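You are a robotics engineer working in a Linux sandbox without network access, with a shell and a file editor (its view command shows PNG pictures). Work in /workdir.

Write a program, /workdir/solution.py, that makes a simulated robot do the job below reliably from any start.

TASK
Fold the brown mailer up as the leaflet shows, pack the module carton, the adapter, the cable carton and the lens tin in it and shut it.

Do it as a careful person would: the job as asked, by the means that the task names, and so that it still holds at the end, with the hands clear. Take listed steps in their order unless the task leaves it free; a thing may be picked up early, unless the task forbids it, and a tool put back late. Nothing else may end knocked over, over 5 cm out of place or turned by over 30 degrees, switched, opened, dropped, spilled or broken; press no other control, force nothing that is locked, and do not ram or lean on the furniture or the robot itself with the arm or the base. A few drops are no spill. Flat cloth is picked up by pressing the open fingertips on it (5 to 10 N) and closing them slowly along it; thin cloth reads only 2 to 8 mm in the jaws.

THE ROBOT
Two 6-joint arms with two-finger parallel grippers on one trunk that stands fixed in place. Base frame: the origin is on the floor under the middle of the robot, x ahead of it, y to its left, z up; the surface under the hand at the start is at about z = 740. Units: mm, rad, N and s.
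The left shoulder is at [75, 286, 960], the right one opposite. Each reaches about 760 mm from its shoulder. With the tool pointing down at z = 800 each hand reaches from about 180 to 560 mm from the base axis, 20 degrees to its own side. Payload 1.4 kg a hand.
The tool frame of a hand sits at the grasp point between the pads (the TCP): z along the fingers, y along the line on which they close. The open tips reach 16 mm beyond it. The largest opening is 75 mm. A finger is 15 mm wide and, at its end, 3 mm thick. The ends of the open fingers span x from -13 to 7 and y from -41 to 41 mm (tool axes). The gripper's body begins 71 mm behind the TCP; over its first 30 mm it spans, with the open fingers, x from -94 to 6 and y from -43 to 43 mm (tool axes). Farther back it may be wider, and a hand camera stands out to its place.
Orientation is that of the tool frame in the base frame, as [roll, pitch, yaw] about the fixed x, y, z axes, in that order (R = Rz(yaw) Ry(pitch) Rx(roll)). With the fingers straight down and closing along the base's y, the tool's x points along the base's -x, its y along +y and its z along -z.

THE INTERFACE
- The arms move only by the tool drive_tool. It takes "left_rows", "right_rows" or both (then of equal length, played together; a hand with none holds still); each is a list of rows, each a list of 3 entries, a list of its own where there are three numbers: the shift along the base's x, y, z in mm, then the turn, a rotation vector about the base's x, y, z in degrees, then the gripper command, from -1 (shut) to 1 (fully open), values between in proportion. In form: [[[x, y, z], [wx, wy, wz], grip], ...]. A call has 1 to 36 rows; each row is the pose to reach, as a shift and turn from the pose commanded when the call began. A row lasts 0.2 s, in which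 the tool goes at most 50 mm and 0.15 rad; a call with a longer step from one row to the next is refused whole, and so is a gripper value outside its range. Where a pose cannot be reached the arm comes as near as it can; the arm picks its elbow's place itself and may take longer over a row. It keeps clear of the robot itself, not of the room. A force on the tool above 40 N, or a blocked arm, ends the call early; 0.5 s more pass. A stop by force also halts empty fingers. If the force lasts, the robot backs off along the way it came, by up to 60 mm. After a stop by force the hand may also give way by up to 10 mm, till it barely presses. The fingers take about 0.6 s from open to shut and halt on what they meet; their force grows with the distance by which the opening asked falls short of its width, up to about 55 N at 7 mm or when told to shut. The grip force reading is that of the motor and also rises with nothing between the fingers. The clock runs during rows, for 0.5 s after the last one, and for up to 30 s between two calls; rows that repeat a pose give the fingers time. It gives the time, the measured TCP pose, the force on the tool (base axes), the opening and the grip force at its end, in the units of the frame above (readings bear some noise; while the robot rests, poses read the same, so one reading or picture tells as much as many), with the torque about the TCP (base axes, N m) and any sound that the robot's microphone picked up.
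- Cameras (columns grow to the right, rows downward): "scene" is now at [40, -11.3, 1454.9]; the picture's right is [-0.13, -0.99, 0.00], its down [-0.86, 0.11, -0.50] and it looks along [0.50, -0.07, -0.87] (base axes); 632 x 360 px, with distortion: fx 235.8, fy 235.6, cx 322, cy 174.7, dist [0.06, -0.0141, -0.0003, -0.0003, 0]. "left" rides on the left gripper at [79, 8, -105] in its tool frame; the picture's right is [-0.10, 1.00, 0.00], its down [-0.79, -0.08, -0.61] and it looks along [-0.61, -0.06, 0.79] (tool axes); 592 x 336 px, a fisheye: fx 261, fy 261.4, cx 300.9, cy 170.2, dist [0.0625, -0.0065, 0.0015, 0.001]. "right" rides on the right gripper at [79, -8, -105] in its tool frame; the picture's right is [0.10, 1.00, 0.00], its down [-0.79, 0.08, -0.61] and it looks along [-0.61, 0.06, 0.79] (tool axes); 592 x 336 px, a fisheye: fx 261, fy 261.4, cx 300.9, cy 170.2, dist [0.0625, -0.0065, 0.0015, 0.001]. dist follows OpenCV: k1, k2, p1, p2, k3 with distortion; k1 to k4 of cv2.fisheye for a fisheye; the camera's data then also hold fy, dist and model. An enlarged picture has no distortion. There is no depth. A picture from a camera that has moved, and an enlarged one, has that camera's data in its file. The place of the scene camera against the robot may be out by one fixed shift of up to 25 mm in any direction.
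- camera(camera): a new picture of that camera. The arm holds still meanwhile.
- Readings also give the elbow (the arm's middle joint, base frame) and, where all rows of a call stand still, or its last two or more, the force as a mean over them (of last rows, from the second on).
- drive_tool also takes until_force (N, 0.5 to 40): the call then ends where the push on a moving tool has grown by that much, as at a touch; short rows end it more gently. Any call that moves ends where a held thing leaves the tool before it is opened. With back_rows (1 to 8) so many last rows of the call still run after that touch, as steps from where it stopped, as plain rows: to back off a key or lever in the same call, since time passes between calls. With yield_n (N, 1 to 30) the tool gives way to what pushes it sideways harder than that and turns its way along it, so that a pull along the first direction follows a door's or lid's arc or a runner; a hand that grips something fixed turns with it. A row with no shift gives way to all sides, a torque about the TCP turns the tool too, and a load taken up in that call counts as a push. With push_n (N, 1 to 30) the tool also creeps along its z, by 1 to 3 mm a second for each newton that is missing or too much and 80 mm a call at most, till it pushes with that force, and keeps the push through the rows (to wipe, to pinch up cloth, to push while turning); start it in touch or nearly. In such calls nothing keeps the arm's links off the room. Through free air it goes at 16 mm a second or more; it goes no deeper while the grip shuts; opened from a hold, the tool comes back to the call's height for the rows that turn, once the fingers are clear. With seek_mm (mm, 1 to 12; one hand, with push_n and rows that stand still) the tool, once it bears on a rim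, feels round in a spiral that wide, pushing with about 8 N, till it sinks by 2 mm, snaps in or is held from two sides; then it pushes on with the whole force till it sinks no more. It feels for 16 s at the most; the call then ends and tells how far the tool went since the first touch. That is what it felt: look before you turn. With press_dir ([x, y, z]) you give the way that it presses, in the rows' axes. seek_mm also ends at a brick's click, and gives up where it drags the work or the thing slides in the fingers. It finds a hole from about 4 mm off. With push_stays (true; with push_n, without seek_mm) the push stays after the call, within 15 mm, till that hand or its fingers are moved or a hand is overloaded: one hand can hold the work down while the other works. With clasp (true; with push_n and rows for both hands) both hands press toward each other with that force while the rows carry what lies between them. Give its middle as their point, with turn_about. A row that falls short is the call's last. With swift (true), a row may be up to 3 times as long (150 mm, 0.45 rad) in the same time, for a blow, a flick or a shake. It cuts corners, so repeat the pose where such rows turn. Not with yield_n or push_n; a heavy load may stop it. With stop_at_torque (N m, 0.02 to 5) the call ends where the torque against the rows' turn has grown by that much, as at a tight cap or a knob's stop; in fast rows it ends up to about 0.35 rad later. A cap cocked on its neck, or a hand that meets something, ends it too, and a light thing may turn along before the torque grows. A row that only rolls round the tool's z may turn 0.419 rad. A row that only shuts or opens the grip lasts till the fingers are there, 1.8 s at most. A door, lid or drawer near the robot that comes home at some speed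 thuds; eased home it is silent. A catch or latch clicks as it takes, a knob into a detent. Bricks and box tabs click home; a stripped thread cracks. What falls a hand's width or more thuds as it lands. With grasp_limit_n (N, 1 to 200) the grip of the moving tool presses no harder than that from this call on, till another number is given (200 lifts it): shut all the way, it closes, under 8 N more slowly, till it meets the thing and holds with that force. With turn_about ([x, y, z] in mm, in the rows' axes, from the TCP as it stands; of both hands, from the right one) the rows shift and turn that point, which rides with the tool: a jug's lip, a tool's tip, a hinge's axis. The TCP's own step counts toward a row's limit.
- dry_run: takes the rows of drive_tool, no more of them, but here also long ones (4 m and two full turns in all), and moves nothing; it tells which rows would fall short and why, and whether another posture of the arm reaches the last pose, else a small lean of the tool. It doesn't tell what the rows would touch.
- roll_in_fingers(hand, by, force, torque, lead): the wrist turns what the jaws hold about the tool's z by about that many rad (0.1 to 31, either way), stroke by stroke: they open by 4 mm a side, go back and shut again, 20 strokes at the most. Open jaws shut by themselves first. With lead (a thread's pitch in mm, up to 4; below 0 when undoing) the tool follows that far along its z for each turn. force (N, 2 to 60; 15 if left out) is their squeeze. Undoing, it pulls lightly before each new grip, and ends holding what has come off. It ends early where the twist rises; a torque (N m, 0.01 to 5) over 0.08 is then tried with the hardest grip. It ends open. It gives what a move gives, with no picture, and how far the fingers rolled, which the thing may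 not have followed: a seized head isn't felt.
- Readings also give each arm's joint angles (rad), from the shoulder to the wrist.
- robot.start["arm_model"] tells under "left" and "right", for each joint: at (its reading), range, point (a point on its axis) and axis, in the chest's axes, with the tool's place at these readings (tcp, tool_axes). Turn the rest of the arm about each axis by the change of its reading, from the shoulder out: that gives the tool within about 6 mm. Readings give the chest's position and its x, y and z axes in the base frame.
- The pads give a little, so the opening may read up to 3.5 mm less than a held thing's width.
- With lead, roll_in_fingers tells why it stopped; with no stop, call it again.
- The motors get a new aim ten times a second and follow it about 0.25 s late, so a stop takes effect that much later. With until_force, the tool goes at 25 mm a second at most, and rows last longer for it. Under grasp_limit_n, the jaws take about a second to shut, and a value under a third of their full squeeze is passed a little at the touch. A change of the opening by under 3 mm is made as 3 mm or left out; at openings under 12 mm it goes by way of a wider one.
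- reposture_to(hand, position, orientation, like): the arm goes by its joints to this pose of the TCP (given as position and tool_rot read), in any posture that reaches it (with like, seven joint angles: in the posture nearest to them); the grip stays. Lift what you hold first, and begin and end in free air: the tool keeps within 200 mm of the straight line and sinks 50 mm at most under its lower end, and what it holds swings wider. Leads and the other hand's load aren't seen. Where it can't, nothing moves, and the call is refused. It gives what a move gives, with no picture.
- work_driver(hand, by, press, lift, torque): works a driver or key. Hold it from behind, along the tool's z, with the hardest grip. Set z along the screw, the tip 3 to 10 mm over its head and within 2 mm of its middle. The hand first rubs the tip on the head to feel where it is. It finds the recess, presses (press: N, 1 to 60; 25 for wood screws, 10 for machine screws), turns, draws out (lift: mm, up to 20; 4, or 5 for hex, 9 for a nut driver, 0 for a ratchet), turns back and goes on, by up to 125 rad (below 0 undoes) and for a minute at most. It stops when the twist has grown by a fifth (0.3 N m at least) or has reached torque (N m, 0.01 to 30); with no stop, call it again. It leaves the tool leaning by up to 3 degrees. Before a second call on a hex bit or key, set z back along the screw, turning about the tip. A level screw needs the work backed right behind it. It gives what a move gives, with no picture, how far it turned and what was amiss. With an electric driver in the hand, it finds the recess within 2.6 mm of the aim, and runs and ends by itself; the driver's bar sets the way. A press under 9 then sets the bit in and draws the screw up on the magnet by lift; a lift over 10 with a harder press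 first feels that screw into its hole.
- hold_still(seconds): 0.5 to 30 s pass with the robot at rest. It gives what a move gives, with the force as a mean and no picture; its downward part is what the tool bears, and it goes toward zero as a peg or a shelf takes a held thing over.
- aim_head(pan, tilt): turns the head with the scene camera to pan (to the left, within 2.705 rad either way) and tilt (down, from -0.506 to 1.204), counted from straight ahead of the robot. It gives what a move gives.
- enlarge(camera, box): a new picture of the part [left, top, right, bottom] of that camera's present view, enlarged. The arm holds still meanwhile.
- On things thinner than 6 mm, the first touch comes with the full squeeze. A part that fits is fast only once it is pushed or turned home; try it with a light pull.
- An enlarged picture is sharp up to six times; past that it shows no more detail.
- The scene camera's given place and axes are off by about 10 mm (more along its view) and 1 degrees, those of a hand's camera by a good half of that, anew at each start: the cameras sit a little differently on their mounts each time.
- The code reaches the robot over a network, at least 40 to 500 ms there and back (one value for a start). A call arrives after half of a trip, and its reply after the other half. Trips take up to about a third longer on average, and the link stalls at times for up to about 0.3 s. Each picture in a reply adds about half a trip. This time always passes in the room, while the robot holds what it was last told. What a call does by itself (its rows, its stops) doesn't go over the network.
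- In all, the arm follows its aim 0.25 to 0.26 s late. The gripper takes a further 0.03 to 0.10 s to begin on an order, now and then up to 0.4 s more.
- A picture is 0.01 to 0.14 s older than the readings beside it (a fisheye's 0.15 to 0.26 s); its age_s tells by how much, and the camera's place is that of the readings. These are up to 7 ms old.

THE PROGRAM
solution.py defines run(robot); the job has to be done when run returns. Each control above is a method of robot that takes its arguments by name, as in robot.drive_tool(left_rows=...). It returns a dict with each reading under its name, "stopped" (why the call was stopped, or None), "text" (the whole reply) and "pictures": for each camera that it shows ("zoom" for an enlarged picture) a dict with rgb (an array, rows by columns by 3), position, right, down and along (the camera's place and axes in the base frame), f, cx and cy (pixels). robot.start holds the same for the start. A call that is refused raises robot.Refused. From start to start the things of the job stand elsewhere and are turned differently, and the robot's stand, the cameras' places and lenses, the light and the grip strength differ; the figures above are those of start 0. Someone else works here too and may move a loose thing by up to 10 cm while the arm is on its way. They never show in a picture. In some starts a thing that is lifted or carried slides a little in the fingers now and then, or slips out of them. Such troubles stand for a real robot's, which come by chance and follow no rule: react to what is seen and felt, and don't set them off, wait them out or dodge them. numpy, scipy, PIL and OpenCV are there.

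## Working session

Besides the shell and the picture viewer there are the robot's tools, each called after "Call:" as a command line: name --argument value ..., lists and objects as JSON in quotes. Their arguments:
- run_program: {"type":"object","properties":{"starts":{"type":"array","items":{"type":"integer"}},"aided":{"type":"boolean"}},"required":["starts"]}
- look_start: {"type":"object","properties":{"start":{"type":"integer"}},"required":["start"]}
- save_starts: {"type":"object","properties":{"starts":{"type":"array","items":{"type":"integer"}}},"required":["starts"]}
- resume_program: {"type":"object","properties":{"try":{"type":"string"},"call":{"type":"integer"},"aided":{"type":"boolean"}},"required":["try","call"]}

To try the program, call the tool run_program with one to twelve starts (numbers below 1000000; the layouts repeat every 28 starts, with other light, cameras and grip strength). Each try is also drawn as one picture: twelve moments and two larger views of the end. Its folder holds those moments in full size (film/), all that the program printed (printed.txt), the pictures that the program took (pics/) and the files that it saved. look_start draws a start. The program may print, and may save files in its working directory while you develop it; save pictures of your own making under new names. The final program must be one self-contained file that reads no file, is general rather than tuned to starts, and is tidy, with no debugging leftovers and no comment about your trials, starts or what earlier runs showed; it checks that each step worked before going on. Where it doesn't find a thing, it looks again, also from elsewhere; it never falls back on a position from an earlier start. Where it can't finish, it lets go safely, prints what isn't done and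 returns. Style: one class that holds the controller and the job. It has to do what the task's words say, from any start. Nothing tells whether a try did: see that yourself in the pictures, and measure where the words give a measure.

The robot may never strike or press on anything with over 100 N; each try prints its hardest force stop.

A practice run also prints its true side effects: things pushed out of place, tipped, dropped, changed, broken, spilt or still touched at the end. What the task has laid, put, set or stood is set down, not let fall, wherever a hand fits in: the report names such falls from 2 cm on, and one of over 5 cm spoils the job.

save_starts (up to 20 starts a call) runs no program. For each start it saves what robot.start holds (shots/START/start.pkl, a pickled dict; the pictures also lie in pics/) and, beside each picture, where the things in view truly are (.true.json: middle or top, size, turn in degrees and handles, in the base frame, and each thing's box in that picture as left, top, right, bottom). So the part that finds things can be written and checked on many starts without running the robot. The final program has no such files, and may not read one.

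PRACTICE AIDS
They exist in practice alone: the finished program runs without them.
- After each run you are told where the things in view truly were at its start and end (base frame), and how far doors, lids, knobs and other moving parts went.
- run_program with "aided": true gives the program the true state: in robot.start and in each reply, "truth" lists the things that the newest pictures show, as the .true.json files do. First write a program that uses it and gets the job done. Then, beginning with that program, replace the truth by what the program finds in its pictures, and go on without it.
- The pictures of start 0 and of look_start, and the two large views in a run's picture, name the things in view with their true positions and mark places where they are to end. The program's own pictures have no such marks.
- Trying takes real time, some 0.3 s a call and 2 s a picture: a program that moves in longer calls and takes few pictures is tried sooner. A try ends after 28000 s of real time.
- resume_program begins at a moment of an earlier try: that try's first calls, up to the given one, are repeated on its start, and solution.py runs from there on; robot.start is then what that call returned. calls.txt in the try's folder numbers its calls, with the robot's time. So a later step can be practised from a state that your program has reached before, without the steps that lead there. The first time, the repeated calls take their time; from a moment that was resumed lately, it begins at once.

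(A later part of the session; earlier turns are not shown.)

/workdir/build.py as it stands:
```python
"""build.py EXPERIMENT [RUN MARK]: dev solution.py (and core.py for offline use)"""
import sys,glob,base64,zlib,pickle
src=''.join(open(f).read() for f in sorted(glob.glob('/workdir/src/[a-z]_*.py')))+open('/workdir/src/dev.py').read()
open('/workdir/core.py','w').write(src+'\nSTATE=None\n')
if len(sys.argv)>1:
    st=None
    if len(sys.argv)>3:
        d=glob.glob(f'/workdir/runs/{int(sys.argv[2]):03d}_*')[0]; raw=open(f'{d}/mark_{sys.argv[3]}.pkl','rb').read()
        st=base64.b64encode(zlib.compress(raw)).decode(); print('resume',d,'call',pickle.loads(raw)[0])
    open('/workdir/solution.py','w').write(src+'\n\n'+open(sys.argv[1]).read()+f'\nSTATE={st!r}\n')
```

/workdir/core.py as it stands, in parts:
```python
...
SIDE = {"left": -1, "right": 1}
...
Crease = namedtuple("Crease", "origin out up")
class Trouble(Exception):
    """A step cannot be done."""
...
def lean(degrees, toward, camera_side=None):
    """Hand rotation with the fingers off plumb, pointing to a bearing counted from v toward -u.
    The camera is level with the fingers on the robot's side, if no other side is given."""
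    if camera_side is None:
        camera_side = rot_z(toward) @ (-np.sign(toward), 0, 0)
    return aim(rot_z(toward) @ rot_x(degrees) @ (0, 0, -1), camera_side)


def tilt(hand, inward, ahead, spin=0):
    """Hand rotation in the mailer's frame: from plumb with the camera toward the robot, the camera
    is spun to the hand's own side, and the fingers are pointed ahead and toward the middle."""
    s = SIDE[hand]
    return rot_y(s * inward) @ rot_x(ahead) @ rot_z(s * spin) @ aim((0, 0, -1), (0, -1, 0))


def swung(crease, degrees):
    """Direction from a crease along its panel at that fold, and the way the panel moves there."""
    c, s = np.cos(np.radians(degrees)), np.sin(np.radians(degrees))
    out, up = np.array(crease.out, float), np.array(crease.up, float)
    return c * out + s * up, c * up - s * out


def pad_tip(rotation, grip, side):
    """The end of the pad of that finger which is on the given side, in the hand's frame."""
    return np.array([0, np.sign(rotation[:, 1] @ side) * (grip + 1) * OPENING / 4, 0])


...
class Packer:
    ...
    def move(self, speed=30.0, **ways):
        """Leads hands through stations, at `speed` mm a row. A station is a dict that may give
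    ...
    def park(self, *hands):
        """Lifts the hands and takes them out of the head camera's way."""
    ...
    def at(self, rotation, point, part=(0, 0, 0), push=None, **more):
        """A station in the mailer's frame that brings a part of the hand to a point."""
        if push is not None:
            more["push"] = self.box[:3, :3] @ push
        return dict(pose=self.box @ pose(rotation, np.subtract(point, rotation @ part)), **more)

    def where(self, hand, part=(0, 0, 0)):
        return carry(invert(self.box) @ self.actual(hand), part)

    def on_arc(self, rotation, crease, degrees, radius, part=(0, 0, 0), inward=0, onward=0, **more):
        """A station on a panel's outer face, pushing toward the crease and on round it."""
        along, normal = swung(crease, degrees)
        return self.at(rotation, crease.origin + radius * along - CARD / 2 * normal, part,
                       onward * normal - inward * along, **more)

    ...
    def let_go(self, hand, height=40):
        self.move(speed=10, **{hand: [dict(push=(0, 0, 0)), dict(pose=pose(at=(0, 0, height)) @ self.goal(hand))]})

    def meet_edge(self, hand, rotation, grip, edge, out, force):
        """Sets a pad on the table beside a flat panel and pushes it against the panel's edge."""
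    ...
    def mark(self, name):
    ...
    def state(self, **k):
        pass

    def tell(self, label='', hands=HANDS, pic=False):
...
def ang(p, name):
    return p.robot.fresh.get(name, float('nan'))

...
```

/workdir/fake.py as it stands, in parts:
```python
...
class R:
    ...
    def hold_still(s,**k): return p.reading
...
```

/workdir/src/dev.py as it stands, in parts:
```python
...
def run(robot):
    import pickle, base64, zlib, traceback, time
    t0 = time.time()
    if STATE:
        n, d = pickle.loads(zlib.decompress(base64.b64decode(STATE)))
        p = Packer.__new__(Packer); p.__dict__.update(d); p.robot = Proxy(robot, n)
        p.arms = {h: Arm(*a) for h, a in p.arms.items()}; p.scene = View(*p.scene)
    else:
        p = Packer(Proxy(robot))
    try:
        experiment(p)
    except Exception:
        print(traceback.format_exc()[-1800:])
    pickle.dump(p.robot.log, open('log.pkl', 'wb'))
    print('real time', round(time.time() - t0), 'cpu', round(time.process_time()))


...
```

View /workdir/start0/pics/000_scene.png

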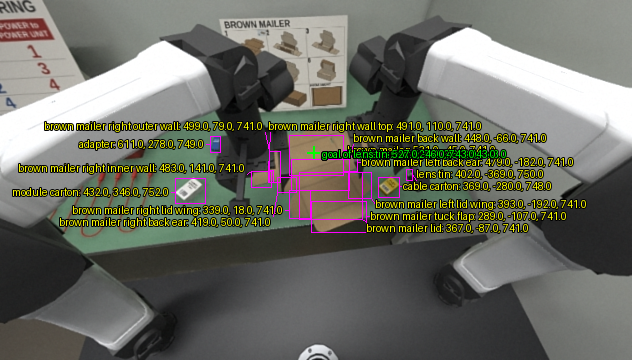

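```bash
cd /workdir && cat mont.py v.py off.py | head -80; python3 -c "
import cv2
ims=[cv2.imread('runs/027_start4/film/'+f) for f in ['07_259s.png','08_274s.png','09_274s.png','10_289s.png']]
print([i.shape for i in ims])
"; ls runs/027_start4/pics; tail -30 runs/027_start4/calls.txt | cut -c1-150
```

```text
import cv2, numpy as np, sys
def mont(files,cols,out,scale=1,labels=None):
    ims=[cv2.imread(f) if isinstance(f,str) else f for f in files]
    h=max(i.shape[0] for i in ims); w=max(i.shape[1] for i in ims)
    rows=(len(ims)+cols-1)//cols
    M=np.zeros((rows*h,cols*w,3),np.uint8)
    for k,i in enumerate(ims):
        i=i.copy()
        if labels: cv2.putText(i,str(labels[k]),(5,20),0,0.7,(0,255,255),2)
        M[(k//cols)*h:(k//cols)*h+i.shape[0],(k%cols)*w:(k%cols)*w+i.shape[1]]=i
    if scale!=1: M=cv2.resize(M,None,fx=scale,fy=scale,interpolation=cv2.INTER_AREA if scale<1 else cv2.INTER_CUBIC)
    cv2.imwrite(out,M)
"""v.py RUN [cols] [scale] [first:last or list]: montage of a run's own pictures"""
import sys,glob,os
from mont import *
d=glob.glob(f'/workdir/runs/{int(sys.argv[1]):03d}_*')[0]
f=[x for x in sorted(glob.glob(d+'/pics/*.png')) if not os.path.basename(x).startswith('000')]
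cols=int(sys.argv[2]) if len(sys.argv)>2 else 3; sc=float(sys.argv[3]) if len(sys.argv)>3 else 0.8
if len(sys.argv)>4:
    a=sys.argv[4]
    f=eval(f'f[{a}]') if ':' in a else [f[int(i)] for i in a.split(',')]
print(len(f)); mont(f,cols,'/workdir/tmp/a.png',sc,[os.path.basename(x)[:3] for x in f])
"""offline helpers"""
from core import *
import pickle,json,glob,os
from mont import mont
np.set_printoptions(precision=2,suppress=True,linewidth=200)
def rundir(n): return glob.glob(f'/workdir/runs/{int(n):03d}_*')[0]
def load_pic(f):
    j=json.load(open(f[:-4]+'.json')); j['rgb']=cv2.imread(f)[...,::-1].copy(); return j
def own_pics(n):
    """(call, name, args, reading, picture) for each picture call of a run"""
    d=rundir(n); L=pickle.load(open(d+'/log.pkl','rb'))
    f=[x for x in sorted(glob.glob(d+'/pics/*.png')) if not os.path.basename(x).startswith('000')]
    out=[]; last=None
    for c,name,k,r in L:
        if 'left_position' in r: last=r
        if name in('camera','enlarge'): out.append([c,name,k,last])
    return [o+[load_pic(x)] for o,x in zip(out,f[len(f)-len(out):])]
def load_state(n,name):
    _,d=pickle.load(open(f'{rundir(n)}/mark_{name}.pkl','rb'))
    p=Packer.__new__(Packer); p.__dict__.update(d); p.arms={h:Arm(*a) for h,a in p.arms.items()}; p.scene=View(*p.scene)
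    class R: n=0; truth=[]
    p.robot=R(); return p
def draw(view,pts,col=(0,0,255),im=None,cam=None):
    im=view.rgb[...,::-1].copy() if im is None else im
    for u in project(view,pts,cam):
        if np.abs(u).max()<2000: cv2.circle(im,tuple(np.int32(u*8)),6,col,-1,cv2.LINE_AA,3)
    return im
[(400, 640, 3), (400, 640, 3), (400, 640, 3), (400, 640, 3)]
142_zoom.json
142_zoom.png
181_zoom.json
181_zoom.png
115 239.9 s drive_tool
116 241.8 s drive_tool
117 243.8 s drive_tool
118 245.5 s drive_tool
119 248.0 s drive_tool
120 249.3 s drive_tool
121 251.1 s drive_tool
122 252.4 s drive_tool
123 254.4 s drive_tool
124 255.7 s drive_tool
125 257.3 s drive_tool
126 258.9 s drive_tool
127 260.4 s drive_tool
128 261.7 s drive_tool
129 264.0 s drive_tool
130 266.1 s drive_tool
131 268.7 s drive_tool
132 270.6 s drive_tool
133 272.1 s drive_tool
134 273.6 s drive_tool
135 275.0 s drive_tool
136 276.3 s drive_tool
137 277.4 s drive_tool
138 280.3 s drive_tool
139 282.4 s drive_tool
140 285.7 s drive_tool
141 288.6 s drive_tool
142 290.6 s drive_tool
143 293.1 s drive_tool
144 293.3 s enlarge
```

View /workdir/runs/027_start4/film.png

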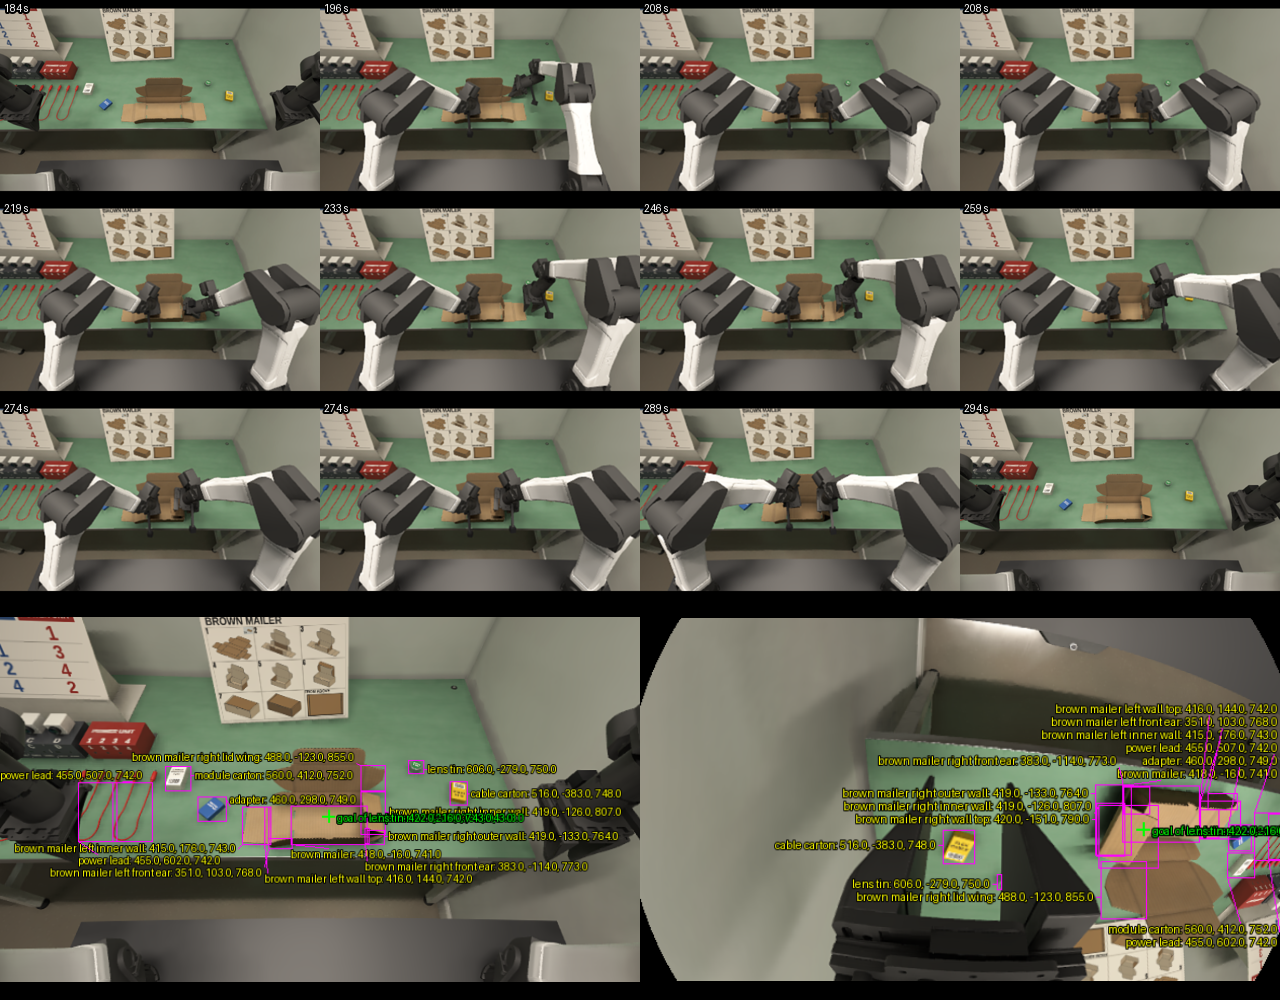

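```bash
cd /workdir && cp x.py tmp/x_027.py && cat > x.py <<'EOF'
def aside(p,h):
    s=SIDE[h]; p.let_go(h,75); p.move(**{h:[p.at(tilt(h,30,15),(s*190,-20,110))]})
def roll2(p,h):
    s=SIDE[h]; n=h[0]; out=np.array([s,0,0]); V=-24
    O=Crease(np.array([s*98.2,V,0]),out,(0,0,1))
    def on(o,t,r): return O.origin+58*swung(O,o)[0]+r*swung(O,o+t)[0]-1.5*swung(O,o+t)[1]
    p.state(**{n+'O':52,n+'T':24}); p.move(speed=12,**{h:[p.at(tilt(h,10,20),(s*125,V,102),push=(0,0,0),grip=0.7,rows=3),p.at(tilt(h,15,20),(s*160,V,135))]}); p.tell('loose',[])
    R=tilt(h,30,20); part=pad_tip(R,0.7,-out); T=Crease(np.array([s*96,V,58]),(0,0,1),-out)
    p.move(speed=20,**{h:[p.at(R,(s*190,V,125),part),p.at(R,(s*165,V,66),part)]})
    for o,t,a,f in [(55,24,30,0.5),(72,30,25,1),(91,35,20,2),(92,60,15,5),(92,85,12,6.5),(92,100,10,7.5)]:
        p.state(**{n+'O':o,n+'T':t}); p.move(speed=6,**{h:[p.at(tilt(h,a,20),on(o,t,19),part,f*swung(O,o+t)[1])]}); p.tell(f'small {o} {t}',[h])
    p.robot.hold_still(seconds=2); p.tell('held',[h]); p.mark('small'+n)
    for t,r,a,f in [(97,30,10,3),(100,43,10,1.5),(115,42,6,1),(138,44,2,1)]:
        p.state(**{n+'T':min(t,90),n+'I':max(t-90,0)}); p.move(speed=6,**{h:[p.on_arc(tilt(h,a,20),T,t,r,part,onward=f)]}); p.tell(f'over {t}',[h])
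    p.state(**{n+'I':60}); p.move(speed=6,**{h:[p.at(tilt(h,0,20),(s*96,V,16),push=(0,0,-1))]}); p.tell('in',[h]); p.mark('in'+n)
    for g in (0,-0.4,-0.6,-0.72):
        p.state(**{n+'I':90}); p.move(speed=6,**{h:[p.at(tilt(h,0,20),(s*94.7,V,14),push=(0,0,-2),grip=g,rows=3),dict(rows=2)]}); p.tell(f'near {p.reading[h+"_finger_gap"]} {p.reading[h+"_gripper_force"]}',[h])
    p.mark('near'+n)
    p.move(speed=12,**{h:[dict(grip=0,rows=3,push=(0,0,0)),p.at(tilt(h,0,20),(s*94.7,V-15,80))]}); p.tell('rolled',[]); p.mark('rolled'+n)
def experiment(p):
    p.state(F=85,B=88,lfe=-9,rfe=-9,lbe=-9,rbe=-9)
    p.state(rfe=85,rbe=78)
    roll2(p,'right')
    aside(p,'left'); p.park(); p.tell('end',[],pic=True); p.mark('end')
EOF
python3 build.py x.py 27 carryr && python3 fake.py v | cut -c1-200
```

```text
resume /workdir/runs/027_start4 call 128
0 r8 [0.2 0.2 2.  0.6 1.4 0.3]  l:floor=-1.4(z0) table=1.4  r: hands 144 cmd 182 body 91
1 r8 [0.  0.4 2.2 0.1 1.1 0.1]  l:floor=-1.4(z0) table=1.4  r: hands 170 cmd 211 body 91
2 r5 [0.1 0.4 2.3 0.1 1.1 0.2]  l:floor=-1.4(z0) table=1.4  r:rI=-1.5(z-4)  hands 142 cmd 182 body 91
3 r5 [0.2 0.3 2.2 0.2 1.2 0.3]  l:floor=-1.4(z0) table=1.4  r:rI=-1.5(z0)  hands 118 cmd 160 body 91
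4 r5 [0.3 0.4 2.2 0.2 1.4 0.4]  l:floor=-1.4(z0) table=1.4  r:rI=-1.5(z-2)  hands 92 cmd 133 body 91
5 r3 [0.4 0.4 2.1 0.3 1.5 0.4]  l:floor=-1.4(z0) table=1.4  r:rI=-1.5(z-1)  hands 85 cmd 126 body 91
6 r3 [0.4 0.4 2.1 0.3 1.5 0.4]  l:floor=-1.4(z0) table=1.4  r:rI=-1.5(z0)  hands 80 cmd 134 body 91
7 r2 [0.4 0.4 2.1 0.3 1.6 0.4]  l:floor=-1.4(z0) table=1.4  r:rI=-1.5(z0)  hands 78 cmd 139 body 91
8 r4 [0.5 0.4 2.1 0.3 1.6 0.4]  l:floor=-1.4(z0) table=1.4  r:rI=-1.3(z-0)  hands 67 cmd 119 body 91
9 r3 [0.5 0.5 2.  0.3 1.6 0.5]  l:floor=-1.4(z0) table=1.4  r:rI=-1.5(z0)  hands 54 cmd 104 body 91
10 r2 [0.5 0.5 2.  0.3 1.6 0.5]  l:floor=-1.4(z0) table=1.4  r:rI=-1.5(z-2)  hands 52 cmd 105 body 91
11 r3 [0.5 0.5 2.  0.3 1.7 0.4]  l:floor=-1.4(z0) table=1.4  r:rI=-1.5(z-5)  hands 53 cmd 107 body 91
12 r2 [0.5 0.6 2.  0.3 1.7 0.5]  l:floor=-1.4(z0) table=1.4  r:rI=0.5(z0)  hands 49 cmd 98 body 91
13 r5 [0.5 0.6 2.  0.3 1.7 0.5]  l:floor=-1.4(z0) table=1.4  r: hands 58 cmd 108 body 91
14 r5 [0.5 0.6 2.  0.3 1.7 0.5]  l:floor=-1.4(z0) table=1.4  r: hands 58 cmd 108 body 91
15 r5 [0.5 0.6 2.  0.3 1.7 0.5]  l:floor=-1.4(z0) table=1.4  r:rfe=1.4(z-23) rI=0.7(z-34)  hands 58 cmd 108 body 91
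16 r5 [0.5 0.6 2.  0.3 1.7 0.5]  l:floor=-1.4(z0) table=1.4  r:rfe=-0.8(z-22) rO=0.7(z0) rT=-0.1(z-36) rI=-1.5(z-38)  hands 58 cmd 108 body 91
17 r9 [0.6 0.4 1.9 0.5 1.8 0.5]  l:floor=-1.4(z0) table=1.4  r: hands 76 cmd 108 body 91
18 l11 [0.6 0.5 1.9 0.2 1.6 0.7]  l: r: hands 58 cmd 61 body 107
19 l6 [0.1 0.3 2.  0.5 1.1 0.2]  l: r: hands 244 cmd 244 body 107
20 l9 [-0.4 -0.1  1.9  1.4  1.6 -0.4] r9 [-0.4 -0.1  1.9  1.3  1.6 -0.5]  l: r: hands 527 cmd 528 body 110
ok 21
```

Call:
resume_program --try "runs/027_start4" --call 128 --aided true

```text
start 4: the program ran to its end; ended at 289 s after 16 calls; force stops 0; side effects: sample box right side is still touched; sample box right inner is still touched; picture: runs/028_start4/film.png
truly, at the start (base frame, mm): brown mailer middle [469.0, -13.0, 741.0], turned -95.0 degrees; module carton middle [560.0, 412.0, 752.0], turned -91.0 degrees; brown mailer inside top [473.0, -14.0, 743.0], turned -95.0 degrees; adapter middle [460.0, 298.0, 749.0], turned -128.0 degrees; cable carton middle [516.0, -383.0, 748.0], turned 75.0 degrees; lens tin middle [606.0, -279.0, 750.0], turned -121.0 degrees; brown mailer left front ear middle [395.0, 113.0, 741.0], turned to -0.0 degrees (shut 90.0, open 0.0); brown mailer left inner wall middle [486.0, 177.0, 741.0], turned to 0.0 degrees (shut 90.0, open 0.0); brown mailer left wall top middle [483.0, 146.0, 741.0], turned to 0.0 degrees (shut 90.0, open 0.0); brown mailer left outer wall middle [480.0, 114.0, 741.0], turned to -0.0 degrees (shut 90.0, open 0.0); brown mailer front wall middle [384.0, -6.0, 741.0], turned to 0.0 degrees (shut 90.0, open 0.0); brown mailer left back ear middle [563.0, 98.0, 741.0], turned to 0.0 degrees (shut 90.0,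 open 0.0); brown mailer back wall middle [554.0, -21.0, 741.0], turned to -0.0 degrees (shut 90.0, open 0.0); brown mailer right front ear middle [374.0, -125.0, 741.0], turned to -0.0 degrees (shut 90.0, open 0.0); brown mailer left lid wing middle [648.0, 79.0, 741.0], turned to 0.0 degrees (shut 90.0, open 0.0); brown mailer right inner wall middle [451.0, -204.0, 741.0], turned to 0.0 degrees (shut 90.0, open 0.0)
truly, at the end (base frame, mm): brown mailer middle [418.0, -16.0, 741.0], turned -89.0 degrees; module carton middle [560.0, 412.0, 752.0], turned -91.0 degrees; brown mailer inside top [422.0, -16.0, 743.0], turned -89.0 degrees; adapter middle [460.0, 298.0, 749.0], turned -128.0 degrees; cable carton middle [516.0, -383.0, 748.0], turned 75.0 degrees; lens tin middle [606.0, -279.0, 750.0], turned -121.0 degrees; brown mailer right front ear middle [382.0, -111.0, 773.0], turned to 90.4 degrees (shut 90.0, open 0.0); brown mailer right inner wall middle [419.0, -97.0, 778.0], turned to 103.6 degrees (shut 90.0, open 0.0); brown mailer right wall top middle [419.0, -112.0, 802.0], turned to 52.2 degrees (shut 90.0, open 0.0); brown mailer right outer wall middle [419.0, -114.0, 771.0], turned to 89.6 degrees (shut 90.0, open 0.0); brown mailer front wall middle [356.0, -17.0, 770.0], turned to 79.0 degrees (shut 90.0, open 0.0); brown mailer right back ear middle [457.0, -110.0, 773.0], turned to 90.4 degrees (shut 90.0, open 0.0); brown mailer back wall middle [480.0, -15.0, 770.0], turned to 79.0 degrees (shut 90.0, open 0.0); brown mailer left outer wall middle [416.0, 112.0, 742.0], turned to 0.6 degrees (shut 90.0, open 0.0); brown mailer left front ear middle [351.0, 103.0, 768.0], turned to -9.0 degrees (shut 90.0, open 0.0); brown mailer left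 back ear middle [482.0, 105.0, 768.0], turned to -8.8 degrees (shut 90.0, open 0.0)
truly, parts that move: brown mailer left front ear turns from 90 (shut) to 0 (open) degrees: -0 at the start, -9 to -0 on the way, -9 at the end; brown mailer left inner wall turns from 90 (shut) to 0 (open) degrees: 0 at the start, 0 to 0 on the way, 0 at the end; brown mailer left wall top turns from 90 (shut) to 0 (open) degrees: 0 at the start, 0 to 0.5 on the way, 0.4 at the end; brown mailer left outer wall turns from 90 (shut) to 0 (open) degrees: -0 at the start, -0 to 0.7 on the way, 0.6 at the end; brown mailer front wall turns from 90 (shut) to 0 (open) degrees: 0 at the start, 0 to 79 on the way, 79 at the end; brown mailer left back ear turns from 90 (shut) to 0 (open) degrees: 0 at the start, -8.8 to 0 on the way, -8.8 at the end; brown mailer back wall turns from 90 (shut) to 0 (open) degrees: -0 at the start, -0 to 80 on the way, 79 at the end; brown mailer right front ear turns from 90 (shut) to 0 (open) degrees: -0 at the start, -0 to 109.1 on the way, 90.4 at the end
112,-26,58] err[1,-2,-2] F[4,-1,5]
[135] small 92 85: rI=12 rT=70 | r at[112,-26,55] err[3,-2,1] F[3,-2,9]
[136] small 92 100: rI=15 | r at[113,-27,55] err[4,-3,5] F[2,-2,13]
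[137] held: rT=72 rfe=108 | r at[113,-27,55] err[4,-3,5] F[2,-2,13]
MARK smallr call 137 clock 275.3
[138] over 97: rbe=109 | r at[111,-27,57] err[13,-3,6] F[5,-4,9]
[139] over 100:  | r at[108,-26,58] err[23,-2,12] F[9,-5,12]
[140] over 115: rI=18 | r at[109,-26,59] err[20,-2,21] F[9,-7,17]
[141] over 138: rI=23 | r at[110,-25,59] err[12,-1,34] F[7,-8,25]
[142] in: rI=27 rT=69 | r at[110,-26,57] err[14,-2,41] F[11,-10,29]
MARK inr call 142 clock 284.4
[143] near 37.2 0.1: rI=36 rT=66 | r at[98,-25,55] err[3,-1,41] F[7,-8,29]
Traceback (most recent call last):
  File "solution.py", line 676, in run
    experiment(p)
    ~~~~~~~~~~^^^
  File "solution.py", line 728, in experiment
    roll2(p,'right')
    ~~~~~^^^^^^^^^^^
  File "solution.py", line 722, in roll2
    p.state(**{n+'I':90}); p.move(speed=6,**{h:[p.at(tilt(h,0,20),(s*94.7,V,14),push=(0,0,-2),grip=g,rows=3),dict(rows=2)]}); p.tell(f'near {p.reading[h+"_finger_gap"]} {p.reading[h+"_gripper_force"]}',[h])
                           ~~~~~~^^^^^^^^^^^^^^^^^^^^^^^^^^^^^^^^^^^^^^^^^^^^^^^^^^^^^^^^^^^^^^^^^^^^^^^^^^^^^^^^^^^^^^^^^^^
  File "solution.py", line 403, in move
    self.send(asked)
    ~~~~~~~~~^^^^^^^
  File "solution.py", line 420, in send
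    raise Trouble("a move was cut short: " + self.reading["text"])
<run_path>.Trouble: a move was cut short: clock: 288.7
left_position: [410.0, 17.6, 754.3]
left_tool_rot: [-2.777, 0.421, -2.962]
left_force: [0.5, -1.6, -0.4]
left_mean force: [-1.05, 2.04, 16.14]
left_moment: [-0.03, -0.04, 0.0]
left_finger_gap: 0.0
left_gripper_force: 39.7
left_joint angles: [0.625, 0.674, 0.0, 1.986, -0.066, 1.599, 0.719]
left_elbow: [209.9, 192.1, 1166.0]
right_position: [395.1, -107.3, 785.0]
right_tool_rot: [-3.124, 0.347, -3.077]
right_force: [0.2, 0.1, -0.3]
right_mean force: [-4.95, -3.14, 19.09]
right_moment: [0.11, -0.06, 0.01]
right_finger_gap: 23.4
right_gripper_force: 1.7
right_joint angles: [0.546, 0.543, 0.0, 1.951, 0.346, 1.745, 0.457]
right_elbow: [193.9, -219.1, 1186.0]
right joints allow a turn about the tool's z of: [1.571, -0.698]
chest position: [0.0, 0.1, 960.0]
chest axes: [[1.0, 0.0, 0.0], [0.0, 1.0, 0.0], [0.0, 0.0, 1.0]]
head pan, tilt: [-0.002, 1.0]
stopped in row 5 (right hand): the held thing left the tool; the commanded pose is now the measured one

real time 20 cpu 1
```

```bash
cd /workdir && python3 - <<'EOF'
import re
s=open('src/b_ctl.py').read()
s=s.replace('''raise Trouble("a move was cut short: " + self.reading["text"])''','''raise Trouble("a move was cut short: " + self.reading["text"].splitlines()[-1])''')
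open('src/b_ctl.py','w').write(s)
s=open('src/dev.py').read()
s=s.replace("print(traceback.format_exc()[-1800:])","print('\\n'.join(l[:160] for l in traceback.format_exc().splitlines() if 'File' in l or not l.startswith(' '))[-700:])")
open('src/dev.py','w').write(s)
EOF
cat > x.py <<'EOF'
def aside(p,h):
    s=SIDE[h]; p.let_go(h,75); p.move(**{h:[p.at(tilt(h,30,15),(s*190,-20,110))]})
def nudges(p,h):
    s=SIDE[h]; R=tilt(h,25,10,90)
    p.move(**{h:[p.at(R,(s*75,-88,85),grip=-1),p.at(R,(s*70,-82,42))]})
    p.state(F=90); p.move(speed=6,**{h:[p.at(R,(s*70,-60,42),push=(0,1.5,0))]}); p.tell('nudge F',[h])
    p.move(speed=12,**{h:[p.at(R,(s*70,-80,42),push=(0,0,0)),p.at(R,(s*100,-80,90))]}); p.tell('left F',[])
    R=lean(40,s*90)
    p.move(**{h:[p.at(tilt(h,35,10,30),(s*190,0,80)),p.at(R,(s*180,100,45)),p.at(R,(s*80,95,42))]})
    p.state(B=90); p.move(speed=6,**{h:[p.at(R,(s*70,66,42),push=(0,-1.5,0))]}); p.tell('nudge B',[h])
    p.move(speed=12,**{h:[p.at(R,(s*80,92,42),push=(0,0,0))]}); p.move(**{h:[p.at(R,(s*190,95,50))]}); p.tell('left B',[])
def roll(p,h):
    s=SIDE[h]; n=h[0]; out=np.array([s,0,0]); V=-24
    O=Crease(np.array([s*98.2,V,0]),out,(0,0,1))
    def on(o,t,r,off=0): return O.origin+58*swung(O,o)[0]+r*swung(O,o+t)[0]-off*swung(O,o+t)[1]
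    R=tilt(h,10,0); p.move(**{h:[p.at(R,(s*215,V,60),grip=0)]})
    part=p.meet_edge(h,R,0,(s*220.8,V),out,5); p.tell('edge',[h])
    for o,t,r,N,f in [(1,5,64.6,5,0.3),(3,13,64.6,5,0.5),(5,27,64,4.5,0.5),(5,45,63,3.5,0.7),(5,60,61,2.5,1),(5,75,52,2,1.5)]:
        along,normal=swung(O,o+t); p.state(**{n+'O':o,n+'T':t})
        p.move(speed=5,**{h:[p.at(R,on(o,t,r,1.5),part,f*normal-N*along)]}); p.tell(f'lift {t}',[h])
    p.state(**{n+'O':2}); p.move(speed=8,**{h:[p.at(tilt(h,15,10),on(2,75,41),push=(-s*2,0,-2),grip=-1,rows=5),dict(rows=2)]}); p.tell(f'pinch {p.reading[h+"_finger_gap"]}',[h]); p.mark('pinch'+n)
    for t,f in [(85,5),(103,7)]:
        p.state(**{n+'O':0,n+'T':t}); p.move(speed=6,**{h:[p.at(tilt(h,90-t,15),on(0,t,41),push=(-s*f,0,-4))]}); p.tell(f'crease {t}',[h])
    p.robot.hold_still(seconds=3); p.tell('held',[h])
    p.state(**{n+'T':58}); p.move(speed=8,**{h:[p.at(tilt(h,10,10),on(0,80,43),push=(0,0,0)),p.at(tilt(h,15,10),(s*178,V,55),grip=0,rows=3),p.at(tilt(h,15,10),(s*190,V,85))]}); p.tell('loose',[]); p.mark('creased'+n)
    p.move(speed=20,**{h:[p.at(tilt(h,35,10),(s*230,V,70),grip=-1),p.at(tilt(h,40,10),(s*200,V,30))]})
    for o,t,a,g,f in [(3,62,38,-1,1),(20,72,25,-1,1.5),(45,75,18,-0.5,1.5),(70,78,14,0.2,1.5),(86,80,12,0.7,1.2)]:
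        R=tilt(h,a,15); p.state(**{n+'O':o,n+'T':t}); p.move(speed=7,**{h:[p.at(R,on(o,t,44,1.5),pad_tip(R,g,-out)*1.0-(0,0,0),f*swung(O,o+t)[1],grip=g)]}); p.tell(f'up {o}',[h])
    part=pad_tip(R,0.7,-out); T=Crease(np.array([s*98,V,58]),(0,0,1),-out)
    for t,r,a,f in [(95,43,10,1),(115,42,6,1),(138,44,2,1)]:
        p.state(**{n+'O':90,n+'T':min(t,90),n+'I':max(t-90,0)}); p.move(speed=6,**{h:[p.on_arc(tilt(h,a,20),T,t,r,part,onward=f)]}); p.tell(f'over {t}',[h])
    p.state(**{n+'I':60}); p.move(speed=6,**{h:[p.at(tilt(h,0,20),(s*96,V,16),push=(0,0,-1))]}); p.tell('in',[h]); p.mark('in'+n)
    for g in (0,-0.4,-0.6,-0.72):
        p.state(**{n+'I':90}); p.move(speed=6,**{h:[p.at(tilt(h,0,20),(s*94.7,V,14),push=(0,0,-2),grip=g,rows=3),dict(rows=2)]}); p.tell(f'near {p.reading[h+"_finger_gap"]} {p.reading[h+"_gripper_force"]}',[h])
    p.mark('near'+n)
    p.move(speed=12,**{h:[dict(grip=0,rows=3,push=(0,0,0)),p.at(tilt(h,0,20),(s*94.7,V-15,80))]}); p.tell('rolled',[]); p.mark('rolled'+n)
def experiment(p):
    p.state(F=80,B=80,lfe=-9,rfe=-9,lbe=-9,rbe=-9)
    p.state(rfe=85,rbe=78)
    nudges(p,'right')
    roll(p,'right')
    aside(p,'left'); p.park(); p.tell('end',[],pic=True); p.mark('end')
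EOF
python3 build.py x.py 26 earsr && python3 fake.py v | cut -c1-200 | sed 's/l:floor=-1.4(z0) table=1.4//'
```

```text
resume /workdir/runs/026_start4 call 110
0 r5 [ 0.6  0.3  2.3  0.2  1.3 -0.9]    r: hands 50 cmd 76 body 91
1 r5 [ 0.6  0.4  2.2  0.2  1.3 -1. ]    r:F=-1.0(z0)  hands 44 cmd 66 body 91
2 r7 [ 0.5  0.1  2.3  0.4  1.3 -1. ]    r: hands 94 cmd 112 body 91
3 r20 [0.2 1.1 1.  0.9 0.9 0.2]    r: hands 131 cmd 154 body 71
4 r6 [0.2 1.  1.2 0.8 0.9 0.2]    r:B=2.0(z-26) L=2.0(z-41) rW=2.0(z-111)  hands 109 cmd 128 body 80
5 r3 [0.2 1.1 1.  0.9 0.9 0.2]    r: hands 130 cmd 154 body 71
6 r4 [-0.   1.2  0.9  1.1  0.9 -0.1]    r: hands 227 cmd 254 body 70
7 r5 [0.1 0.6 1.7 0.8 1.4 0. ]    r: hands 199 cmd 241 body 91
8 r2 [0.1 0.7 1.8 0.7 1.4 0.1]    r: hands 192 cmd 238 body 91
9 r13 [0.1 0.7 1.8 0.6 1.4 0.1]    r:table=-0.0  hands 181 cmd 209 body 91
10 r2 [0.1 0.7 1.8 0.7 1.4 0.1]    r: hands 181 cmd 207 body 91
11 r3 [0.1 0.7 1.8 0.7 1.4 0.1]    r: hands 179 cmd 205 body 91
12 r5 [0.2 0.6 1.8 0.8 1.4 0.1]    r: hands 173 cmd 203 body 91
13 r5 [0.2 0.6 1.7 0.8 1.4 0.1]    r:rI=1.2(z0)  hands 163 cmd 197 body 91
14 r4 [0.2 0.6 1.7 0.8 1.4 0.2]    r:rI=-0.0(z0) rW=1.2(z-64)  hands 150 cmd 185 body 91
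15 r4 [0.3 0.6 1.7 0.8 1.4 0.2]    r:rI=-0.0(z0) rW=-1.3(z-64)  hands 133 cmd 169 body 91
16 r7 [0.2 0.5 2.  0.5 1.4 0.2]    r:rI=-1.5(z-1)  hands 157 cmd 196 body 91
17 r3 [0.3 0.5 2.  0.4 1.6 0.3]    r:rI=-1.5(z0)  hands 135 cmd 164 body 91
18 r5 [0.5 0.6 1.8 0.6 1.9 0.4]    r:rI=-1.5(z0)  hands 96 cmd 108 body 91
19 r13 [0.1 0.4 1.9 0.6 1.3 0.1]    r: hands 176 cmd 223 body 91
20 r7 [-0.1  0.6  2.   0.4  0.9 -0. ]    r: hands 212 cmd 243 body 91
21 r5 [-0.   0.5  2.2  0.2  0.9  0.1]    r:rI=-1.5(z-12)  hands 185 cmd 218 body 91
22 r5 [0.2 0.4 2.1 0.3 1.2 0.2]    r:rI=-1.5(z-4)  hands 158 cmd 196 body 91
23 r5 [0.3 0.4 2.  0.4 1.4 0.3]    r:rI=-1.5(z-3)  hands 123 cmd 163 body 91
24 r4 [0.4 0.4 2.  0.5 1.4 0.4]    r:rI=-1.5(z-0)  hands 86 cmd 130 body 91
25 r3 [0.4 0.5 1.9 0.5 1.5 0.4]    r:rI=-1.4(z0)  hands 65 cmd 108 body 91
26 r3 [0.5 0.4 2.  0.3 1.6 0.5]    r:rI=-1.4(z0)  hands 56 cmd 104 body 91
27 r3 [0.5 0.5 2.  0.3 1.6 0.5]    r:rI=-1.5(z0)  hands 54 cmd 107 body 91
28 r3 [0.5 0.5 2.  0.3 1.7 0.4]    r:rI=-1.5(z-3)  hands 55 cmd 109 body 91
29 r2 [0.5 0.6 2.  0.3 1.7 0.5]    r:rI=0.4(z0)  hands 49 cmd 98 body 91
30 r5 [0.5 0.6 2.  0.3 1.7 0.5]    r: hands 58 cmd 108 body 91
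31 r5 [0.5 0.6 2.  0.3 1.7 0.5]    r: hands 58 cmd 108 body 91
32 r5 [0.5 0.6 2.  0.3 1.7 0.5]    r:rfe=1.6(z-21)  hands 58 cmd 108 body 91
33 r5 [0.5 0.6 2.  0.3 1.7 0.5]    r:rfe=-0.6(z-19) rO=0.3(z0) rT=1.8(z-34) rI=0.4(z-48)  hands 58 cmd 108 body 91
34 r9 [0.6 0.4 1.9 0.5 1.8 0.5]    r: hands 76 cmd 108 body 91
35 l11 [0.6 0.5 1.9 0.2 1.6 0.7]  l: r: hands 58 cmd 61 body 107
36 l6 [0.1 0.3 2.  0.5 1.1 0.2]  l: r: hands 244 cmd 244 body 107
37 l9 [-0.4 -0.1  1.9  1.4  1.6 -0.4] r9 [-0.4 -0.1  1.9  1.3  1.6 -0.5]  l: r: hands 527 cmd 528 body 110
ok 38
```

```bash
cd /workdir && python3 - <<'EOF'
s=open('x.py').read()
s=s.replace("p.move(speed=5,**{h:[p.at(R,on(o,t,r,1.5),part,f*normal-N*along)]})","p.move(speed=5,**{h:[p.at(tilt(h,10,np.clip(t-27,0,30)/2),on(o,t,r,1.5),part,f*normal-N*along)]})")
s=s.replace("tilt(h,15,10),on(2,75,41)","tilt(h,15,15),on(2,75,41)")
open('x.py','w').write(s)
EOF
python3 build.py x.py 26 earsr && python3 fake.py v | cut -c1-200 | sed 's/l:floor=-1.4(z0) table=1.4//' | sed -n '13,18p;$p'
```

```text
resume /workdir/runs/026_start4 call 110
12 r5 [0.2 0.6 1.8 0.8 1.4 0.1]    r: hands 173 cmd 203 body 91
13 r5 [0.2 0.5 1.9 0.6 1.4 0.2]    r:rI=0.6(z0)  hands 161 cmd 197 body 91
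14 r4 [0.3 0.4 2.  0.5 1.5 0.2]    r:rI=-0.1(z0)  hands 148 cmd 185 body 91
15 r4 [0.3 0.4 2.  0.4 1.5 0.3]    r:rI=-0.0(z0)  hands 131 cmd 168 body 91
16 r7 [0.2 0.4 2.1 0.3 1.4 0.2]    r:rI=-1.5(z-1)  hands 157 cmd 197 body 91
17 r3 [0.3 0.5 2.  0.4 1.6 0.3]    r:rI=-1.5(z0)  hands 135 cmd 164 body 91
ok 38
```

Call:
resume_program --try "runs/026_start4" --call 110 --aided true

```text
start 4: the program ran to its end; ended at 304 s after 40 calls; force stops 0; side effects: none; picture: runs/029_start4/film.png
truly, at the start (base frame, mm): brown mailer middle [469.0, -13.0, 741.0], turned -95.0 degrees; module carton middle [560.0, 412.0, 752.0], turned -91.0 degrees; brown mailer inside top [473.0, -14.0, 743.0], turned -95.0 degrees; adapter middle [460.0, 298.0, 749.0], turned -128.0 degrees; cable carton middle [516.0, -383.0, 748.0], turned 75.0 degrees; lens tin middle [606.0, -279.0, 750.0], turned -121.0 degrees; brown mailer left front ear middle [395.0, 113.0, 741.0], turned to -0.0 degrees (shut 90.0, open 0.0); brown mailer left inner wall middle [486.0, 177.0, 741.0], turned to 0.0 degrees (shut 90.0, open 0.0); brown mailer left wall top middle [483.0, 146.0, 741.0], turned to 0.0 degrees (shut 90.0, open 0.0); brown mailer left outer wall middle [480.0, 114.0, 741.0], turned to -0.0 degrees (shut 90.0, open 0.0); brown mailer front wall middle [384.0, -6.0, 741.0], turned to 0.0 degrees (shut 90.0, open 0.0); brown mailer left back ear middle [563.0, 98.0, 741.0], turned to 0.0 degrees (shut 90.0, open 0.0); brown mailer back wall middle [554.0, -21.0, 741.0], turned to -0.0 degrees (shut 90.0, open 0.0); brown mailer right front ear middle [374.0, -125.0, 741.0], turned to -0.0 degrees (shut 90.0, open 0.0); brown mailer left lid wing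 middle [648.0, 79.0, 741.0], turned to 0.0 degrees (shut 90.0, open 0.0); brown mailer right inner wall middle [451.0, -204.0, 741.0], turned to 0.0 degrees (shut 90.0, open 0.0)
truly, at the end (base frame, mm): brown mailer middle [418.0, -16.0, 741.0], turned -89.0 degrees; module carton middle [560.0, 412.0, 752.0], turned -91.0 degrees; brown mailer inside top [422.0, -16.0, 743.0], turned -89.0 degrees; adapter middle [460.0, 298.0, 749.0], turned -128.0 degrees; cable carton middle [516.0, -383.0, 748.0], turned 75.0 degrees; lens tin middle [606.0, -279.0, 750.0], turned -121.0 degrees; power lead middle [455.0, 507.0, 742.0]; brown mailer right inner wall middle [422.0, -207.0, 742.0], turned to -0.5 degrees (shut 90.0, open 0.0); brown mailer left inner wall middle [415.0, 176.0, 742.0], turned to 0.1 degrees (shut 90.0, open 0.0); brown mailer right wall top middle [421.0, -175.0, 742.0], turned to -0.6 degrees (shut 90.0, open 0.0); power lead middle [455.0, 602.0, 742.0]; brown mailer left front ear middle [354.0, 103.0, 769.0], turned to -9.0 degrees (shut 90.0, open 0.0); brown mailer right front ear middle [386.0, -113.0, 771.0], turned to 84.9 degrees (shut 90.0, open 0.0); brown mailer right lid wing middle [481.0, -123.0, 855.0], turned to 1.2 degrees (shut 90.0, open 0.0); brown mailer left wall top middle [415.0, 144.0, 742.0], turned to 0.4 degrees (shut 90.0, open 0.0); brown mailer right outer wall middle [421.0, -143.0, 742.0], turned to 0.8 degrees (shut 90.0, open 0.0)
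truly, parts that move: brown mailer left front ear turns from 90 (shut) to 0 (open) degrees: -0 at the start, -9 to -0 on the way, -9 at the end; brown mailer left inner wall turns from 90 (shut) to 0 (open) degrees: 0 at the start, 0 to 0.1 on the way, 0.1 at the end; brown mailer left wall top turns from 90 (shut) to 0 (open) degrees: 0 at the start, 0 to 0.5 on the way, 0.4 at the end; brown mailer left outer wall turns from 90 (shut) to 0 (open) degrees: -0 at the start, -0 to 0.1 on the way, 0.1 at the end; brown mailer front wall turns from 90 (shut) to 0 (open) degrees: 0 at the start, 0 to 91 on the way, 85.7 at the end; brown mailer left back ear turns from 90 (shut) to 0 (open) degrees: 0 at the start, -8.8 to 0 on the way, -8.8 at the end; brown mailer back wall turns from 90 (shut) to 0 (open) degrees: -0 at the start, -0 to 92.4 on the way, 85.1 at the end; brown mailer right front ear turns from 90 (shut) to 0 (open) degrees: -0 at the start, -0 to 90.5 on the way, 84.9 at the end
[112] nudge F: F=91 | r at[68,-54,46] err[-2,6,4] F[-2,2,1]
[113] left F: B=80 F=86 L=6 lbe=-9 lfe=-9 rbe=78 rfe=85
[115] nudge B: B=92 | r at[73,67,41] err[3,1,-1] F[1,6,-1]
[117] left B: B=86 F=86 L=5 lbe=-9 lfe=-9 rbe=78 rfe=85
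[120] edge:  | r at[202,-25,1] err[0,-1,-1] F[5,-3,1]
[121] lift 5: rO=3 rT=2 | r at[202,-25,11] err[1,-1,2] F[4,2,-3]
[122] lift 13: rI=4 rO=5 rT=5 | r at[200,-26,23] err[0,-2,0] F[5,-1,-2]
[123] lift 27: rI=10 rO=8 rT=10 | r at[195,-26,40] err[3,-2,-1] F[5,-1,0]
[124] lift 45: rI=-0 rO=1 rT=-1 | r at[171,-25,53] err[-8,-1,-3] F[0,3,0]
[125] lift 60:  | r at[157,-26,61] err[-8,-2,-2] F[-1,1,0]
[126] lift 75:  | r at[142,-25,58] err[-6,-1,-1] F[1,-5,1]
[127] pinch 0.0:  | r at[158,-30,38] err[-8,-6,-4] F[0,0,1]
MARK pinchr call 127 clock 260.8
[128] crease 85:  | r at[135,-28,37] err[-24,-4,-4] F[2,-1,0]
[129] crease 103: rfe=90 | r at[104,-19,35] err[-43,5,-5] F[4,-5,1]
[130] held:  | r at[104,-19,35] err[-43,5,-5] F[4,-5,1]
[131] loose: B=85 F=86 L=5 lbe=-9 lfe=-9 rfe=85
MARK creasedr call 131 clock 270.9
[133] up 3:  | r at[173,-24,44] err[-3,0,2] F[0,0,0]
[134] up 20:  | r at[146,-23,69] err[-7,1,6] F[-1,6,-2]
[135] up 45:  | r at[122,-23,80] err[-5,1,3] F[2,-1,0]
[136] up 70:  box[418,-16,741] -89 t0 | r at[103,-27,70] err[-1,-3,-3] F[1,-3,0]
[137] up 86:  | r at[92,-24,62] err[1,0,-1] F[0,-1,0]
[138] over 95:  | r at[90,-26,48] err[3,-2,-2] F[-1,3,0]
[139] over 115:  | r at[95,-27,35] err[4,-3,-3] F[2,-2,1]
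[140] over 138:  | r at[106,-28,23] err[6,-4,-3] F[0,-1,1]
[141] in:  | r at[98,-28,14] err[2,-4,-2] F[4,-4,1]
MARK inr call 141 clock 286.4
[142] near 37.5 0.1:  | r at[95,-25,11] err[1,-1,-3] F[0,0,1]
[143] near 22.5 0.1:  | r at[96,-26,10] err[1,-2,-4] F[1,0,1]
[144] near 15.5 0.0:  | r at[96,-26,10] err[2,-2,-4] F[0,0,0]
[145] near 10.5 0.1:  | r at[96,-26,10] err[1,-2,-4] F[1,-1,0]
MARK nearr call 145 clock 294.0
[146] rolled: B=85 F=86 L=5 lbe=-9 lfe=-9 rbe=78 rfe=85
MARK rolledr call 146 clock 296.5
[150] end: lfe=-9 rfe=85
MARK end call 150 clock 304.1
real time 40 cpu 1
```

```bash
cd /workdir && cat runs/029_start4/printed.txt | cut -c1-200 | head -24
```

```text
[112] nudge F: F=91 | r at[68,-54,46] err[-2,6,4] F[-2,2,1]
[113] left F: B=80 F=86 L=6 lbe=-9 lfe=-9 rbe=78 rfe=85
[115] nudge B: B=92 | r at[73,67,41] err[3,1,-1] F[1,6,-1]
[117] left B: B=86 F=86 L=5 lbe=-9 lfe=-9 rbe=78 rfe=85
[120] edge:  | r at[202,-25,1] err[0,-1,-1] F[5,-3,1]
[121] lift 5: rO=3 rT=2 | r at[202,-25,11] err[1,-1,2] F[4,2,-3]
[122] lift 13: rI=4 rO=5 rT=5 | r at[200,-26,23] err[0,-2,0] F[5,-1,-2]
[123] lift 27: rI=10 rO=8 rT=10 | r at[195,-26,40] err[3,-2,-1] F[5,-1,0]
[124] lift 45: rI=-0 rO=1 rT=-1 | r at[171,-25,53] err[-8,-1,-3] F[0,3,0]
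[125] lift 60:  | r at[157,-26,61] err[-8,-2,-2] F[-1,1,0]
[126] lift 75:  | r at[142,-25,58] err[-6,-1,-1] F[1,-5,1]
[127] pinch 0.0:  | r at[158,-30,38] err[-8,-6,-4] F[0,0,1]
MARK pinchr call 127 clock 260.8
[128] crease 85:  | r at[135,-28,37] err[-24,-4,-4] F[2,-1,0]
[129] crease 103: rfe=90 | r at[104,-19,35] err[-43,5,-5] F[4,-5,1]
[130] held:  | r at[104,-19,35] err[-43,5,-5] F[4,-5,1]
[131] loose: B=85 F=86 L=5 lbe=-9 lfe=-9 rfe=85
MARK creasedr call 131 clock 270.9
[133] up 3:  | r at[173,-24,44] err[-3,0,2] F[0,0,0]
[134] up 20:  | r at[146,-23,69] err[-7,1,6] F[-1,6,-2]
[135] up 45:  | r at[122,-23,80] err[-5,1,3] F[2,-1,0]
[136] up 70:  box[418,-16,741] -89 t0 | r at[103,-27,70] err[-1,-3,-3] F[1,-3,0]
[137] up 86:  | r at[92,-24,62] err[1,0,-1] F[0,-1,0]
[138] over 95:  | r at[90,-26,48] err[3,-2,-2] F[-1,3,0]
```

```bash
cd /workdir && cp x.py tmp/x_029.py && cat > x.py <<'EOF'
def experiment(p):
    p.state(F=85,B=85,lfe=-9,rfe=85,lbe=-9,rbe=78)
    h='right'; s=1; out=np.array([s,0,0]); V=-24
    O=Crease(np.array([s*98.2,V,0]),out,(0,0,1))
    def on(o,t,r,off=0): return O.origin+58*swung(O,o)[0]+r*swung(O,o+t)[0]-off*swung(O,o+t)[1]
    def tot(): return round(ang(p,'rO')+ang(p,'rT')+ang(p,'rI'))
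    for a,g,N,V in [(10,0,5,-24),(0,0,5,-24),(25,0,5,-24),(45,-0.5,5,-24),(10,0,3,-24),(25,0,3,-24),(10,0,8,-24),(25,0,8,-24),(10,0,5,0)]:
        O=Crease(np.array([s*98.2,V,0]),out,(0,0,1)); E=220.8 if V else 218
        R=tilt(h,a,0); p.move(**{h:[p.at(R,(s*215,V,60),grip=g,push=(0,0,0))]})
        part=p.meet_edge(h,R,g,(s*E,V),out,N)
        way=[]
        for o,t in [(1,5),(3,13),(5,24)]:
            along,normal=swung(O,o+t); way.append(p.at(R,on(o,t,E-156.2,1.5),part,0.5*normal-N*along))
        p.move(speed=5,**{h:way}); res=[tot()]
        for k in range(4):
            p.reading=p.robot.hold_still(seconds=4) or p.reading; p.robot.look=0
            p.move(**{h:[dict(rows=1)]}); res.append(tot())
            if res[-1]<8: break
        print(a,g,N,V,res,np.round(p.where(h,part)).tolist())
        p.move(speed=10,**{h:[p.at(R,(s*240,V,30),part,(0,0,0))]}); print('   rest',tot())
EOF
sed -i 's/; p.robot.look=0//' x.py; python3 build.py x.py 29 rolledr && python3 fake.py | tail -2
```

```text
resume /workdir/runs/029_start4 call 146
   rest 0
ok 54
```

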